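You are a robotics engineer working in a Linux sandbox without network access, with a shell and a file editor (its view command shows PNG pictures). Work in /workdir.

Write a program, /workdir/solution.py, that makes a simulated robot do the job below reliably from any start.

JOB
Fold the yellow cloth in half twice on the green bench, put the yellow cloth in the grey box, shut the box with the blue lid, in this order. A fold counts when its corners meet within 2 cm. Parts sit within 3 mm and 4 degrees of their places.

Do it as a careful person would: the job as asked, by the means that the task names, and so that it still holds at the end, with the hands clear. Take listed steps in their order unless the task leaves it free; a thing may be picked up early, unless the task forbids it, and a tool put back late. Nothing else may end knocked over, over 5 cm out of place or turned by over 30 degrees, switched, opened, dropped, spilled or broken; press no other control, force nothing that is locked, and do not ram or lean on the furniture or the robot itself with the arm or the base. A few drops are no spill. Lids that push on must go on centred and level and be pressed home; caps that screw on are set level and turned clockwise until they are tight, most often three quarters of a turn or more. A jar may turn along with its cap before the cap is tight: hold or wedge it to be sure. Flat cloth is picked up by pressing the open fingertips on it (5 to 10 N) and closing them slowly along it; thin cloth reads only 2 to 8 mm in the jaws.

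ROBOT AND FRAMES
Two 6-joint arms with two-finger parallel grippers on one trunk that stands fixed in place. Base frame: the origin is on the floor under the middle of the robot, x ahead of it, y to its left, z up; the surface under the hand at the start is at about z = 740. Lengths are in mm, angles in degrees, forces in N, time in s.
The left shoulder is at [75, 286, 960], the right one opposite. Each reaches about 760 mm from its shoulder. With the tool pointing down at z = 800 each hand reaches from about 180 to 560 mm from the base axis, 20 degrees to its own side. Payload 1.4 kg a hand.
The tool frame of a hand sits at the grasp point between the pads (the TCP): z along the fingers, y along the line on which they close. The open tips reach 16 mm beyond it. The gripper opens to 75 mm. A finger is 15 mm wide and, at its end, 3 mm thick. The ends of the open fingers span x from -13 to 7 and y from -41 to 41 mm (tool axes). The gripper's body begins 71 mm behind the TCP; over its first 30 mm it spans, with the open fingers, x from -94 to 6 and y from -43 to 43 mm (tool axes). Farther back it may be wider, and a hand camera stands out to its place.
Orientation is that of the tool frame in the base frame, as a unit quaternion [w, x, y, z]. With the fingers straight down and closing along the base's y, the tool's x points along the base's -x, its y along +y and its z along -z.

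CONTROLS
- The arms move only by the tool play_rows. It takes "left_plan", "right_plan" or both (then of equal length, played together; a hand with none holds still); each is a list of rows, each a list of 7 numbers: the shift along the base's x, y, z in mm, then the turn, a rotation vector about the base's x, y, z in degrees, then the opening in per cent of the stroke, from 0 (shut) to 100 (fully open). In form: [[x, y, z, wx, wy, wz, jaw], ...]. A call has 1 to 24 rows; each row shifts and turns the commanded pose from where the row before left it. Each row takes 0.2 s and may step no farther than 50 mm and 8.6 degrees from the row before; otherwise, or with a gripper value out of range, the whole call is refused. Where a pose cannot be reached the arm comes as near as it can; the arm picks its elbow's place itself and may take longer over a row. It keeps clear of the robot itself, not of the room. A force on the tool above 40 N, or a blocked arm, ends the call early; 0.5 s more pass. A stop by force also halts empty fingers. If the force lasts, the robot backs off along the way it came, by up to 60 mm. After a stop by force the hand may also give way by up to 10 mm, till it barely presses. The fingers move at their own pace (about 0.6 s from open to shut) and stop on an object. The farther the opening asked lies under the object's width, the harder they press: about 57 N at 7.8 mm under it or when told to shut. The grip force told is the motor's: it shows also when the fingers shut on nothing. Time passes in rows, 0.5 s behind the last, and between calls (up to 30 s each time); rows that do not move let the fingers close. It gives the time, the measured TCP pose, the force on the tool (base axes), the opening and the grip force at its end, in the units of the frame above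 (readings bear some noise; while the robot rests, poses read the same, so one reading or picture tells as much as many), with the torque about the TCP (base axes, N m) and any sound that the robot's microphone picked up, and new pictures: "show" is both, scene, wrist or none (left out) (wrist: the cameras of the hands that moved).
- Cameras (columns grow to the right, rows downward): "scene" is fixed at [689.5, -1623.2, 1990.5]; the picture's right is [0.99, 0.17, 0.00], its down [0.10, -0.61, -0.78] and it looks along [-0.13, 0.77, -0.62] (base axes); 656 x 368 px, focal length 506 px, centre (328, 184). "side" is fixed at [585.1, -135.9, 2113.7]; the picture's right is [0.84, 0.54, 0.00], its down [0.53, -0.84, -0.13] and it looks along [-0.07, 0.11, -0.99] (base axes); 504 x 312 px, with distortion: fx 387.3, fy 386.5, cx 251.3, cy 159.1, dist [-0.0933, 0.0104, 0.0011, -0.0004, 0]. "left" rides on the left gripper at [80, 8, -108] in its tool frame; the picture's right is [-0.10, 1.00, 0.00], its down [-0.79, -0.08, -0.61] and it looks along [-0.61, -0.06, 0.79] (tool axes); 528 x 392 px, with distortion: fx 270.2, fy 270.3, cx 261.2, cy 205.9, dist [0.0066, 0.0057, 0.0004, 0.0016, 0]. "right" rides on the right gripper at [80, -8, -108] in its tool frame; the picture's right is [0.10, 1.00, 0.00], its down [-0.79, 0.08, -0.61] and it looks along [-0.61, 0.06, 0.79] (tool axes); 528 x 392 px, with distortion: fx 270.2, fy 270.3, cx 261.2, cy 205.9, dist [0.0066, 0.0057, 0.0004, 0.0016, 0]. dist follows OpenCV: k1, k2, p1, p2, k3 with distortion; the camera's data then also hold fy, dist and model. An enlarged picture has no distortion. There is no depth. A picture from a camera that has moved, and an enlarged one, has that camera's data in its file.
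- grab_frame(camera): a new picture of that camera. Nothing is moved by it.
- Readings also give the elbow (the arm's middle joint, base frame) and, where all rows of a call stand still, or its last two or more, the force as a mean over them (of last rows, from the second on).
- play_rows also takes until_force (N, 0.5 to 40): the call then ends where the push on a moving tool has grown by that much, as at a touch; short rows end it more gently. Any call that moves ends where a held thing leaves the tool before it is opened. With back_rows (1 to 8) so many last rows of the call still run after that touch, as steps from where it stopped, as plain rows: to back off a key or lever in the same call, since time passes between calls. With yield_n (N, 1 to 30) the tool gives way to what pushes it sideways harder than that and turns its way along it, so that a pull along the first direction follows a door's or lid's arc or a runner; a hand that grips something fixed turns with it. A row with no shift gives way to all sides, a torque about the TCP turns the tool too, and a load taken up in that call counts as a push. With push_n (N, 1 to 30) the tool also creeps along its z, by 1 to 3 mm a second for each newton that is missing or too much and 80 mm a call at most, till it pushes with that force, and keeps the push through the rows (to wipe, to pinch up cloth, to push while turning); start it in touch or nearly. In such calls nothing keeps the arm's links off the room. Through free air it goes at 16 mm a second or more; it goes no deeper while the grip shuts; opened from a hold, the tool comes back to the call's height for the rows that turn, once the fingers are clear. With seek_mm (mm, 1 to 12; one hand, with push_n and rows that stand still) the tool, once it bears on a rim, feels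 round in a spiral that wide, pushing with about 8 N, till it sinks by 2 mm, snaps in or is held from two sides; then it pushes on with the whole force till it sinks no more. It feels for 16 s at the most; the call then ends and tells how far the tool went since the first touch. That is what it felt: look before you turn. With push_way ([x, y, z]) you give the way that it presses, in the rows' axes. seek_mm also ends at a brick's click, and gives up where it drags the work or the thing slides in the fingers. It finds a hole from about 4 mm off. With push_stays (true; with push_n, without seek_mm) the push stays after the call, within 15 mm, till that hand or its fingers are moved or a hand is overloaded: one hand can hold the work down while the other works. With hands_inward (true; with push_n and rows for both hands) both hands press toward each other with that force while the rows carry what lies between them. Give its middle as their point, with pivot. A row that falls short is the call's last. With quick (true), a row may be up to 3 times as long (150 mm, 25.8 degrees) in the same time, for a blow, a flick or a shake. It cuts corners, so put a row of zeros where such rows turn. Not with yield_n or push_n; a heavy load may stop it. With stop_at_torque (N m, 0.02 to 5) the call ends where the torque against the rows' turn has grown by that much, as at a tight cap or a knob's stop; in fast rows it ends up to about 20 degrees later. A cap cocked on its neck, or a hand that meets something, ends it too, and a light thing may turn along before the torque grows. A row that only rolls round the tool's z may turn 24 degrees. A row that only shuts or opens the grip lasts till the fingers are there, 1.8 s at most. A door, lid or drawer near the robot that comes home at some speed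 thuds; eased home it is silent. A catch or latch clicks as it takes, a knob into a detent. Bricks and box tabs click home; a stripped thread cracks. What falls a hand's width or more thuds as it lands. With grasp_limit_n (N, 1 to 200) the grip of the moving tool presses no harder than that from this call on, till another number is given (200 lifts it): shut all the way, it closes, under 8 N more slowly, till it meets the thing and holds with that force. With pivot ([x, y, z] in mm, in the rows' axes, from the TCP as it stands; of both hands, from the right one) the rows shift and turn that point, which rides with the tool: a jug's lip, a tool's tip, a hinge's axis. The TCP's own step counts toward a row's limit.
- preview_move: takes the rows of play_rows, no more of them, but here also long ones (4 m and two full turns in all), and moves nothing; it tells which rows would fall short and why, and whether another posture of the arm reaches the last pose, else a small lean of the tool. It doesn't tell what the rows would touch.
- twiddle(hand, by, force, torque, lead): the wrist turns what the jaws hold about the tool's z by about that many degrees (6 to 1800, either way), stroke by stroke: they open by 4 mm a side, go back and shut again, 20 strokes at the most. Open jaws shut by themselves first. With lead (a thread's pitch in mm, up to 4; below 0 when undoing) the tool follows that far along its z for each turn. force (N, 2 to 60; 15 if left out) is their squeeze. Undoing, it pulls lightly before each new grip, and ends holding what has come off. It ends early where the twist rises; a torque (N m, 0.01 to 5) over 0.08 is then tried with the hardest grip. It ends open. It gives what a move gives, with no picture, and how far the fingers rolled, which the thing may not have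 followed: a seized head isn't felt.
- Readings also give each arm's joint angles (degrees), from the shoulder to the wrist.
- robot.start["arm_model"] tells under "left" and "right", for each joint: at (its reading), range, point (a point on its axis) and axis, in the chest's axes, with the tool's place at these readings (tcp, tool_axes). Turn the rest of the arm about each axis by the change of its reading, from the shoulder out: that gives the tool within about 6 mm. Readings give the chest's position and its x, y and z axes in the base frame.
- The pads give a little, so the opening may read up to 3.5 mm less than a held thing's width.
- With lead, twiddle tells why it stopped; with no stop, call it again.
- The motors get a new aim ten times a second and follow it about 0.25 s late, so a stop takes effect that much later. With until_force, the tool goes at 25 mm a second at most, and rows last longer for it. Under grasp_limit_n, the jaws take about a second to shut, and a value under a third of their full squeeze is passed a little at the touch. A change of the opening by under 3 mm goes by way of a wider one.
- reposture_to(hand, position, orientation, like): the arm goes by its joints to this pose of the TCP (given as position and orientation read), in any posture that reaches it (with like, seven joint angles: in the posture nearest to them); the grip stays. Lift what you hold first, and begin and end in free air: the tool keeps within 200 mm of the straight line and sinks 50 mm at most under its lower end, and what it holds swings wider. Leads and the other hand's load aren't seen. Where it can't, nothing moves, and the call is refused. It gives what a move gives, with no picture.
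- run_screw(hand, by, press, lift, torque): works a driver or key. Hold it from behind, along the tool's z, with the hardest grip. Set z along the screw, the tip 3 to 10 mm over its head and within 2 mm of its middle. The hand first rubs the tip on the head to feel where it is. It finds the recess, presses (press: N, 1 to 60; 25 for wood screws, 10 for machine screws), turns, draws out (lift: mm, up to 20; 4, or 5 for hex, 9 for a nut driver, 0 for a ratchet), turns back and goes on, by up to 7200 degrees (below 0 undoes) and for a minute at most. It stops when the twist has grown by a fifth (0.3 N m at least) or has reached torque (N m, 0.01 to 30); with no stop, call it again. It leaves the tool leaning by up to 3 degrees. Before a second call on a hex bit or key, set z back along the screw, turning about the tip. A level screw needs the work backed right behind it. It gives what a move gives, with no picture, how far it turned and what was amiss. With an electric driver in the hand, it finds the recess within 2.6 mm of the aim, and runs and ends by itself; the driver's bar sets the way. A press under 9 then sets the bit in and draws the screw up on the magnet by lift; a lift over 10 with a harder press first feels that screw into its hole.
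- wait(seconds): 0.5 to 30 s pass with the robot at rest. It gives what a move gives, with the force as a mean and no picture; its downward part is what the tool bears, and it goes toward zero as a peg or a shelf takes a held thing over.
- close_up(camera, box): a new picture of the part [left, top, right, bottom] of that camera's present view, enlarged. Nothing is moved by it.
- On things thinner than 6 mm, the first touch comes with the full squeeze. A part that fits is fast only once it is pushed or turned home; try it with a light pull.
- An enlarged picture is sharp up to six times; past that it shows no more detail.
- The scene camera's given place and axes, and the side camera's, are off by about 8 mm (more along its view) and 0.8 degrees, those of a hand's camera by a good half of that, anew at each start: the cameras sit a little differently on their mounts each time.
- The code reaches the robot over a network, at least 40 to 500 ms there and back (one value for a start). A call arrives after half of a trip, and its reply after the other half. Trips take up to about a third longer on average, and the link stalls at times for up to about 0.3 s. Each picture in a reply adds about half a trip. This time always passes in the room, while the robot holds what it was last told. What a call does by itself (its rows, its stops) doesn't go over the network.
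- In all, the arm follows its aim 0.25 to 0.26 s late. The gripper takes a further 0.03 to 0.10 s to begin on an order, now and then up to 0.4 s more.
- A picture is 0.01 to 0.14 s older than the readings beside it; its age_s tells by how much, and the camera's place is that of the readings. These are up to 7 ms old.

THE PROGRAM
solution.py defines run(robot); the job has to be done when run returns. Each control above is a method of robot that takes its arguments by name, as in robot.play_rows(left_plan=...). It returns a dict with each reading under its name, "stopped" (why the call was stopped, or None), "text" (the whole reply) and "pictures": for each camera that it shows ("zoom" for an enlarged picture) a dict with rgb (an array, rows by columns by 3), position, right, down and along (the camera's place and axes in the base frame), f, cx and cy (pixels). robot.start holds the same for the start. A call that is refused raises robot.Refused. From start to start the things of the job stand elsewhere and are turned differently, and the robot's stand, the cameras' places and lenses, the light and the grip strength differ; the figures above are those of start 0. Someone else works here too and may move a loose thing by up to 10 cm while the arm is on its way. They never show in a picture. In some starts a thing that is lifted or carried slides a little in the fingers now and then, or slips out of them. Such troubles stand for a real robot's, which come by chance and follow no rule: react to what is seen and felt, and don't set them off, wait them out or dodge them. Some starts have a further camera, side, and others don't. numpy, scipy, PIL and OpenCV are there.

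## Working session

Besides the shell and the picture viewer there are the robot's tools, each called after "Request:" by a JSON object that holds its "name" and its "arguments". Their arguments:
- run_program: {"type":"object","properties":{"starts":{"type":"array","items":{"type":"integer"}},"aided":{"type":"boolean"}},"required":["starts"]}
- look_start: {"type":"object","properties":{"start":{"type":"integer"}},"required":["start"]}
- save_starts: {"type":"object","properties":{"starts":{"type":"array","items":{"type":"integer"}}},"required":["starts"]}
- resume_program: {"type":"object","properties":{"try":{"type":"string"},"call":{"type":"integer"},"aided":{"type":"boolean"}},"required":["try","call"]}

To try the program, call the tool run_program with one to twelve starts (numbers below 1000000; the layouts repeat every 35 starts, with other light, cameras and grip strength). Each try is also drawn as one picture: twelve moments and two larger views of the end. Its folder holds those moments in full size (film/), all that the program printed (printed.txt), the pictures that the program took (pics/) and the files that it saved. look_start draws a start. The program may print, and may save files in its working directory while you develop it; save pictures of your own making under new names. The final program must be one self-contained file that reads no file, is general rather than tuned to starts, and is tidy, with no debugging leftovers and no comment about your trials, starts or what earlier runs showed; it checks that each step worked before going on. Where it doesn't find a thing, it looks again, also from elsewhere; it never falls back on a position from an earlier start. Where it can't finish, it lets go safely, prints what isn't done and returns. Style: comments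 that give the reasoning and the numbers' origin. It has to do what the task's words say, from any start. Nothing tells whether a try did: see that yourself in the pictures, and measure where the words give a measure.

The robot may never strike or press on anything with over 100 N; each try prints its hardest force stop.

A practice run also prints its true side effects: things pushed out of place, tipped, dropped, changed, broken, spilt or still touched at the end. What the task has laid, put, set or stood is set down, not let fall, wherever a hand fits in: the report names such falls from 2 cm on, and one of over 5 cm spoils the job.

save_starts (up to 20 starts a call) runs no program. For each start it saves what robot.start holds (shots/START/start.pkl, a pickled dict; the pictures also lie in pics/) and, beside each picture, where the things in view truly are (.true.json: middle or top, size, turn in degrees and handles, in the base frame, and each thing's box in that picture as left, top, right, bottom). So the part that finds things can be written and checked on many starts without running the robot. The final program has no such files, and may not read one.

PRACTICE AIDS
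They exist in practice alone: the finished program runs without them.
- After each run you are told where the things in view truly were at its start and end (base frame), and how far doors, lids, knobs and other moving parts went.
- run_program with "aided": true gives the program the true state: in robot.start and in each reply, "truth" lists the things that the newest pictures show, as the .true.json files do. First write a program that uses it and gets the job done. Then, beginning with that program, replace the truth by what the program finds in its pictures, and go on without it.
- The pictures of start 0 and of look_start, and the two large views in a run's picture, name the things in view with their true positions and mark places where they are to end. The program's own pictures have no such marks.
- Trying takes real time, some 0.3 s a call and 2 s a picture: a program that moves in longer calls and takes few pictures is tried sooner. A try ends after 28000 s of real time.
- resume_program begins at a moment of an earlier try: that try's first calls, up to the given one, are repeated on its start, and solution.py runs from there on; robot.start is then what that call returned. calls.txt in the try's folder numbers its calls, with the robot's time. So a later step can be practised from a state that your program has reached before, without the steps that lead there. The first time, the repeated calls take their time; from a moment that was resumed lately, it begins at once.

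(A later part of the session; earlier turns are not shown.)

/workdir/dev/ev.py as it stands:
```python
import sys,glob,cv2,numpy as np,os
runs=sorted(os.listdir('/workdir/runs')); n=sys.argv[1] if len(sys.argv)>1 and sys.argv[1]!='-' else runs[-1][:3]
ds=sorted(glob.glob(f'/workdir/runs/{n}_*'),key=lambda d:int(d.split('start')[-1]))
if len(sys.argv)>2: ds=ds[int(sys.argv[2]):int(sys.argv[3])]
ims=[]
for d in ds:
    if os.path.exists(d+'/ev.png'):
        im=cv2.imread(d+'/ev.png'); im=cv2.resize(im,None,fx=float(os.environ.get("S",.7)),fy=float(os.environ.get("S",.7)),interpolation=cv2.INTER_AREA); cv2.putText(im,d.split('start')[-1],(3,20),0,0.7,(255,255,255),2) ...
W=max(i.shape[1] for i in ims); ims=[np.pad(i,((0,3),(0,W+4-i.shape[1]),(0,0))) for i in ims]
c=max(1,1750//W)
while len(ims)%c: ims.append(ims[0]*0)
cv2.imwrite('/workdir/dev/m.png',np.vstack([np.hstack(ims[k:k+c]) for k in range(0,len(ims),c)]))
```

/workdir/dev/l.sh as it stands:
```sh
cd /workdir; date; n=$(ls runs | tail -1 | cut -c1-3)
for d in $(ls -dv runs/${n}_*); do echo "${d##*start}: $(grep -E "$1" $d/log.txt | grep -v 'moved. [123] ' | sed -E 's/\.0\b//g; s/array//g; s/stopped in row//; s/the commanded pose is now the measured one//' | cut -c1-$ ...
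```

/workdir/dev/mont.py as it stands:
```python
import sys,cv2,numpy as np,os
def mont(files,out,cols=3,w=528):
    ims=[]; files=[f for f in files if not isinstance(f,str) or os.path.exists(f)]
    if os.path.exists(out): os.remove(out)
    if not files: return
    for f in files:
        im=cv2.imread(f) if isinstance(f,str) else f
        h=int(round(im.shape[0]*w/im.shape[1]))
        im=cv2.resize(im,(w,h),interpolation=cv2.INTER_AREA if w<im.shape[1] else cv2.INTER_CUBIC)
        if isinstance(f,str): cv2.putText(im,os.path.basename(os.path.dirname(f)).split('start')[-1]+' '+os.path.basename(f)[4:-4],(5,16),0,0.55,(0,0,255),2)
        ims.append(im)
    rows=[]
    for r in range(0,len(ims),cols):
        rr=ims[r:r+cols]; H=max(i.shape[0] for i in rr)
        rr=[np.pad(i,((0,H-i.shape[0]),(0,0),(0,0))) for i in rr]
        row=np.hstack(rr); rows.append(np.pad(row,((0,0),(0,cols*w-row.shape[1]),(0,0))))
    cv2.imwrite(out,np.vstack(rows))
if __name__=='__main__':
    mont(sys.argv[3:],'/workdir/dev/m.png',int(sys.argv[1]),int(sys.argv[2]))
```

Request:
{"name": "run_program", "arguments": {"starts": [0,2,3,12,13,9,15,19,20,24], "aided": true}}

```text
start 0: the program ran to its end; ended at 214 s after 108 calls; force stops 0; side effects: none; picture: runs/061_start0/film.png
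truly, at the start (base frame, mm): yellow cloth middle [379.0, -26.0, 741.0]; green bench top [549.0, 0.0, 740.0], turned -90.0 degrees; box top [400.0, -320.0, 744.0], turned -90.0 degrees; blue lid middle [392.0, 344.0, 758.0], turned -119.0 degrees; grey box middle [400.0, -320.0, 762.0], turned -90.0 degrees
truly, at the end (base frame, mm): yellow cloth middle [399.0, -328.0, 754.0]; green bench top [549.0, 0.0, 740.0], turned -90.0 degrees; box top [400.0, -320.0, 744.0], turned -90.0 degrees; blue lid middle [392.0, 344.0, 758.0], turned -119.0 degrees; grey box middle [400.0, -320.0, 762.0], turned -90.0 degrees

start 2: the program ran to its end; ended at 201 s after 114 calls; force stops 0; side effects: none; picture: runs/061_start2/film.png
truly, at the start (base frame, mm): yellow cloth middle [447.0, -26.0, 741.0]; green bench top [549.0, -50.0, 740.0], turned -90.0 degrees; box top [400.0, -370.0, 744.0], turned -90.0 degrees; blue lid middle [412.0, 326.0, 758.0], turned -103.0 degrees; grey box middle [400.0, -370.0, 762.0], turned -90.0 degrees
truly, at the end (base frame, mm): yellow cloth middle [399.0, -368.0, 751.0]; green bench top [549.0, -50.0, 740.0], turned -90.0 degrees; box top [400.0, -370.0, 744.0], turned -90.0 degrees; blue lid middle [412.0, 326.0, 758.0], turned -103.0 degrees; grey box middle [400.0, -370.0, 762.0], turned -90.0 degrees

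start 3: the program ran to its end; ended at 215 s after 109 calls; force stops 0; side effects: none; picture: runs/061_start3/film.png
truly, at the start (base frame, mm): yellow cloth middle [392.0, 21.0, 741.0]; green bench top [549.0, 0.0, 740.0], turned -90.0 degrees; box top [400.0, -320.0, 744.0], turned -90.0 degrees; blue lid middle [432.0, 356.0, 758.0], turned 54.0 degrees; grey box middle [400.0, -320.0, 762.0], turned -90.0 degrees
truly, at the end (base frame, mm): yellow cloth middle [400.0, -321.0, 757.0]; green bench top [549.0, 0.0, 740.0], turned -90.0 degrees; box top [400.0, -320.0, 744.0], turned -90.0 degrees; blue lid middle [432.0, 356.0, 758.0], turned 54.0 degrees; grey box middle [400.0, -320.0, 762.0], turned -90.0 degrees

start 12: the program ran to its end; ended at 198 s after 109 calls; force stops 0; side effects: none; picture: runs/061_start12/film.png
truly, at the start (base frame, mm): yellow cloth middle [458.0, -19.0, 741.0]; green bench top [599.0, 0.0, 740.0], turned -90.0 degrees; box top [450.0, -320.0, 744.0], turned -90.0 degrees; blue lid middle [472.0, 371.0, 758.0], turned 111.0 degrees; grey box middle [450.0, -320.0, 762.0], turned -90.0 degrees
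truly, at the end (base frame, mm): yellow cloth middle [460.0, -323.0, 756.0]; green bench top [599.0, 0.0, 740.0], turned -90.0 degrees; box top [450.0, -320.0, 744.0], turned -90.0 degrees; blue lid middle [472.0, 371.0, 758.0], turned 111.0 degrees; grey box middle [450.0, -320.0, 762.0], turned -90.0 degrees

start 13: the program ran to its end; ended at 202 s after 119 calls; force stops 0; side effects: none; picture: runs/061_start13/film.png
truly, at the start (base frame, mm): yellow cloth middle [426.0, -17.0, 741.0]; green bench top [599.0, 0.0, 740.0], turned -90.0 degrees; box top [450.0, -320.0, 744.0], turned -90.0 degrees; blue lid middle [504.0, 355.0, 758.0], turned 124.0 degrees; grey box middle [450.0, -320.0, 762.0], turned -90.0 degrees
truly, at the end (base frame, mm): yellow cloth middle [439.0, -303.0, 763.0]; green bench top [599.0, 0.0, 740.0], turned -90.0 degrees; box top [450.0, -320.0, 744.0], turned -90.0 degrees; blue lid middle [504.0, 355.0, 758.0], turned 124.0 degrees; grey box middle [450.0, -320.0, 762.0], turned -90.0 degrees

start 9: the program ran to its end; ended at 197 s after 112 calls; force stops 0; side effects: none; picture: runs/061_start9/film.png
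truly, at the start (base frame, mm): yellow cloth middle [396.0, -46.0, 741.0]; green bench top [549.0, 0.0, 740.0], turned -90.0 degrees; box top [400.0, -320.0, 744.0], turned -90.0 degrees; blue lid middle [459.0, 301.0, 758.0], turned -161.0 degrees; grey box middle [400.0, -320.0, 762.0], turned -90.0 degrees
truly, at the end (base frame, mm): yellow cloth middle [379.0, -321.0, 762.0]; green bench top [549.0, 0.0, 740.0], turned -90.0 degrees; box top [400.0, -320.0, 744.0], turned -90.0 degrees; blue lid middle [459.0, 301.0, 758.0], turned -161.0 degrees; grey box middle [400.0, -320.0, 762.0], turned -90.0 degrees

start 15: the program ran to its end; ended at 244 s after 115 calls; force stops 0; side effects: none; picture: runs/061_start15/film.png
truly, at the start (base frame, mm): yellow cloth middle [434.0, -15.0, 741.0]; green bench top [599.0, 0.0, 740.0], turned -90.0 degrees; box top [450.0, -320.0, 744.0], turned -90.0 degrees; blue lid middle [448.0, 346.0, 758.0], turned -45.0 degrees; grey box middle [450.0, -320.0, 762.0], turned -90.0 degrees
truly, at the end (base frame, mm): yellow cloth middle [435.0, -338.0, 759.0]; green bench top [599.0, 0.0, 740.0], turned -90.0 degrees; box top [450.0, -320.0, 744.0], turned -90.0 degrees; blue lid middle [448.0, 346.0, 758.0], turned -45.0 degrees; grey box middle [450.0, -320.0, 762.0], turned -90.0 degrees

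start 19: the program ran to its end; ended at 213 s after 113 calls; force stops 0; side effects: none; picture: runs/061_start19/film.png
truly, at the start (base frame, mm): yellow cloth middle [464.0, -10.0, 741.0]; green bench top [649.0, -50.0, 740.0], turned -90.0 degrees; box top [500.0, -370.0, 744.0], turned -90.0 degrees; blue lid middle [498.0, 382.0, 758.0], turned -126.0 degrees; grey box middle [500.0, -370.0, 762.0], turned -90.0 degrees
truly, at the end (base frame, mm): yellow cloth middle [508.0, -374.0, 758.0]; green bench top [649.0, -50.0, 740.0], turned -90.0 degrees; box top [500.0, -370.0, 744.0], turned -90.0 degrees; blue lid middle [498.0, 382.0, 758.0], turned -126.0 degrees; grey box middle [500.0, -370.0, 762.0], turned -90.0 degrees

start 20: the program ran to its end; ended at 200 s after 127 calls; force stops 0; side effects: none; picture: runs/061_start20/film.png
truly, at the start (base frame, mm): yellow cloth middle [449.0, 33.0, 741.0]; green bench top [549.0, 0.0, 740.0], turned -90.0 degrees; box top [400.0, -320.0, 744.0], turned -90.0 degrees; blue lid middle [538.0, 372.0, 758.0], turned 163.0 degrees; grey box middle [400.0, -320.0, 762.0], turned -90.0 degrees
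truly, at the end (base frame, mm): yellow cloth middle [422.0, 16.0, 742.0]; green bench top [549.0, 0.0, 740.0], turned -90.0 degrees; box top [400.0, -320.0, 744.0], turned -90.0 degrees; blue lid middle [538.0, 372.0, 758.0], turned 163.0 degrees

start 24: the program ran to its end; ended at 266 s after 114 calls; force stops 0; side effects: none; picture: runs/061_start24/film.png
truly, at the start (base frame, mm): yellow cloth middle [454.0, -19.0, 741.0]; green bench top [599.0, 0.0, 740.0], turned -90.0 degrees; box top [450.0, -320.0, 744.0], turned -90.0 degrees; blue lid middle [629.0, 313.0, 758.0], turned -155.0 degrees; grey box middle [450.0, -320.0, 762.0], turned -90.0 degrees
truly, at the end (base frame, mm): yellow cloth middle [448.0, -318.0, 751.0]; green bench top [599.0, 0.0, 740.0], turned -90.0 degrees; box top [450.0, -320.0, 744.0], turned -90.0 degrees; blue lid middle [629.0, 313.0, 758.0], turned -155.0 degrees; grey box middle [450.0, -320.0, 762.0], turned -90.0 degrees
```

```bash
cd /workdir && bash dev/l.sh 'TROUBLE|extents|regrip |gather|moved.*box'; S=.7 python3 dev/ev.py
```

```text
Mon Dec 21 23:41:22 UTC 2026
0: extents [[133, 131], [135, None]] 2.1 6.6|regrip [123, 120] 3.7 1.8|gather 3.8|gather 4.7|
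2: extents [[136, 133], [132, 135]] 5.4 1.5|regrip [122, 123] 5.8 1.5|gather 3.4|gather 5|
3: extents [[137, 134], [130, 136]] 2.2 6.4|regrip [135, 128] 3.3 1.9|gather 3.1|gather 5.3|
9: extents [[136, 133], [130, None]] 2.4 2.1|regrip [124, 125] 4.4 1.5|gather 3.7|gather 4.7|
12: extents [[137, 132], [128, 154]] 4.6 3.3|regrip [125, 123] 3.9 2|gather 5|gather 6.4|
13: extents [[139, 132], [135, 147]] 3.1 1.7|regrip [125, 124] 4.1 1.7|gather 3.9|gather 4.2|
15: extents [[130, 129], [130, 146]] 2.3 2.5|regrip [123, 122] 3 1.9|gather 3.4|gather 4.4|
19: extents [[130, None], [133, None]] 2 3.3|regrip [131, 117] 4.3 2.7|gather 3.1|gather 4.7|
20: extents [[130, 143], [131, None]] 0 1.9|TROUBLE the fingers did not get both layers|extents [[131, 134], [129, 132]] 1.7 3.1|TROUBLE a move was cut short|TROUBLE the cloth has been moved|gather 2.5|gather 0|TROUBLE crash Trouble('the cloth slipped out of the fingers') ['run:1439', 'rest:1445', 'pack:1099', 'carry:831']|
24: extents [[136, 134], [131, 136]] 5.6 3.7|regrip [125, 124] 4.2 2.1|gather 3.1|gather 4.6|
```

View /workdir/dev/m.png

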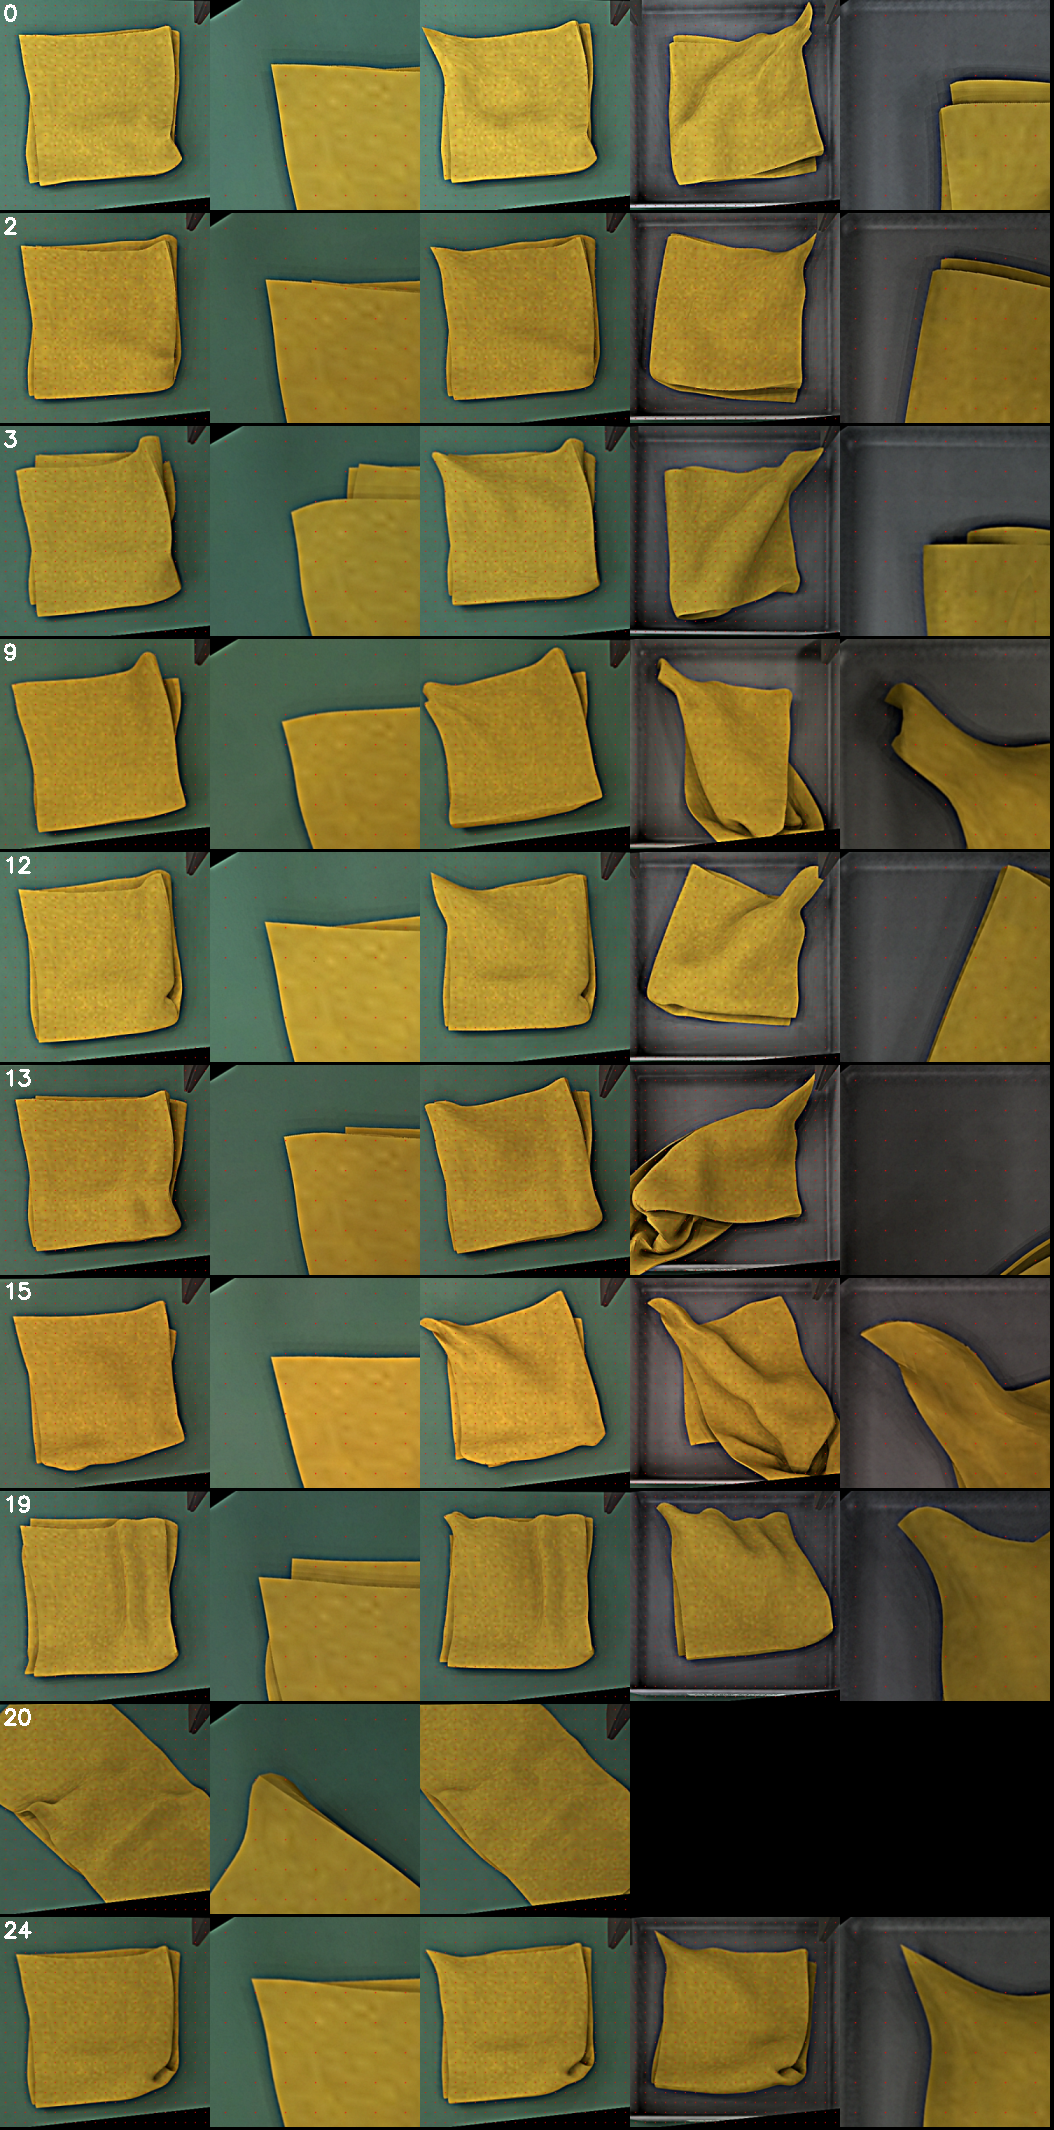

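```bash
cd /workdir && grep -E "STOPPED|corner" runs/061_start{20,9,13,15}/log.txt | cut -c1-260; ls runs/061_start9/film runs/061_start9/*.png; python3 dev/mont.py 3 600 runs/061_start{9,13,15,24,2,19}/z*hang.png
```

```text
runs/061_start20/log.txt:STOPPED 92.9 ["right hand short: row 1 (row 1: the arm can't take that pose from this posture; short by 0.0 mm and 3.0 d"] [5.9, 6.4]
runs/061_start20/log.txt:STOPPED 122.0 ["right hand short: row 1 (row 1: the arm can't take that pose from this posture; short by 0.0 mm and 4.0 d"] [5.6, 6.0]
runs/061_start20/log.txt:STOPPED 123.4 ['left hand short: row 3 (row 3: the arm would meet the other arm; short by 5.0 mm and 1.0 degrees)'] [45.2, 46.1]
runs/061_start20/log.txt:STOPPED 124.3 ['stopped in row 1 (left hand): the arm was blocked (hand on the other arm); the commanded pose is now the '] [74.8, 75.0]
runs/061_start20/log.txt:corner 2.79 [13.2  3.5  0. ] 20.0
runs/061_start9/log.txt:STOPPED 70.9 ['stopped in row 5 (right hand): the held thing left the tool; the commanded pose is now the measured one'] [9.8, 9.7]
runs/061_start9/log.txt:corner 55.52 [1.  5.2 0. ] 15.0
runs/061_start13/log.txt:corner 48.88 [4.6 2.7 0. ] 10.0
runs/061_start15/log.txt:corner 53.14 [0.7 9.3 0. ] 10.0
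runs/061_start15/log.txt:STOPPED 204.0 ['stopped in row 17 (right hand): the held thing left the tool; the commanded pose is now the measured one'] [6.8]
runs/061_start9/ev.png
runs/061_start9/film.png
runs/061_start9/z01_inspect_l.png
runs/061_start9/z02_inspect_r.png
runs/061_start9/z03_inspect_l.png
runs/061_start9/z04_inspect_r.png
runs/061_start9/z05_locate.png
runs/061_start9/z06_hang.png

runs/061_start9/film:
00_0s.png
01_6s.png
02_30s.png
03_45s.png
04_62s.png
05_73s.png
06_96s.png
07_108s.png
08_128s.png
09_146s.png
10_183s.png
11_197s.png
```

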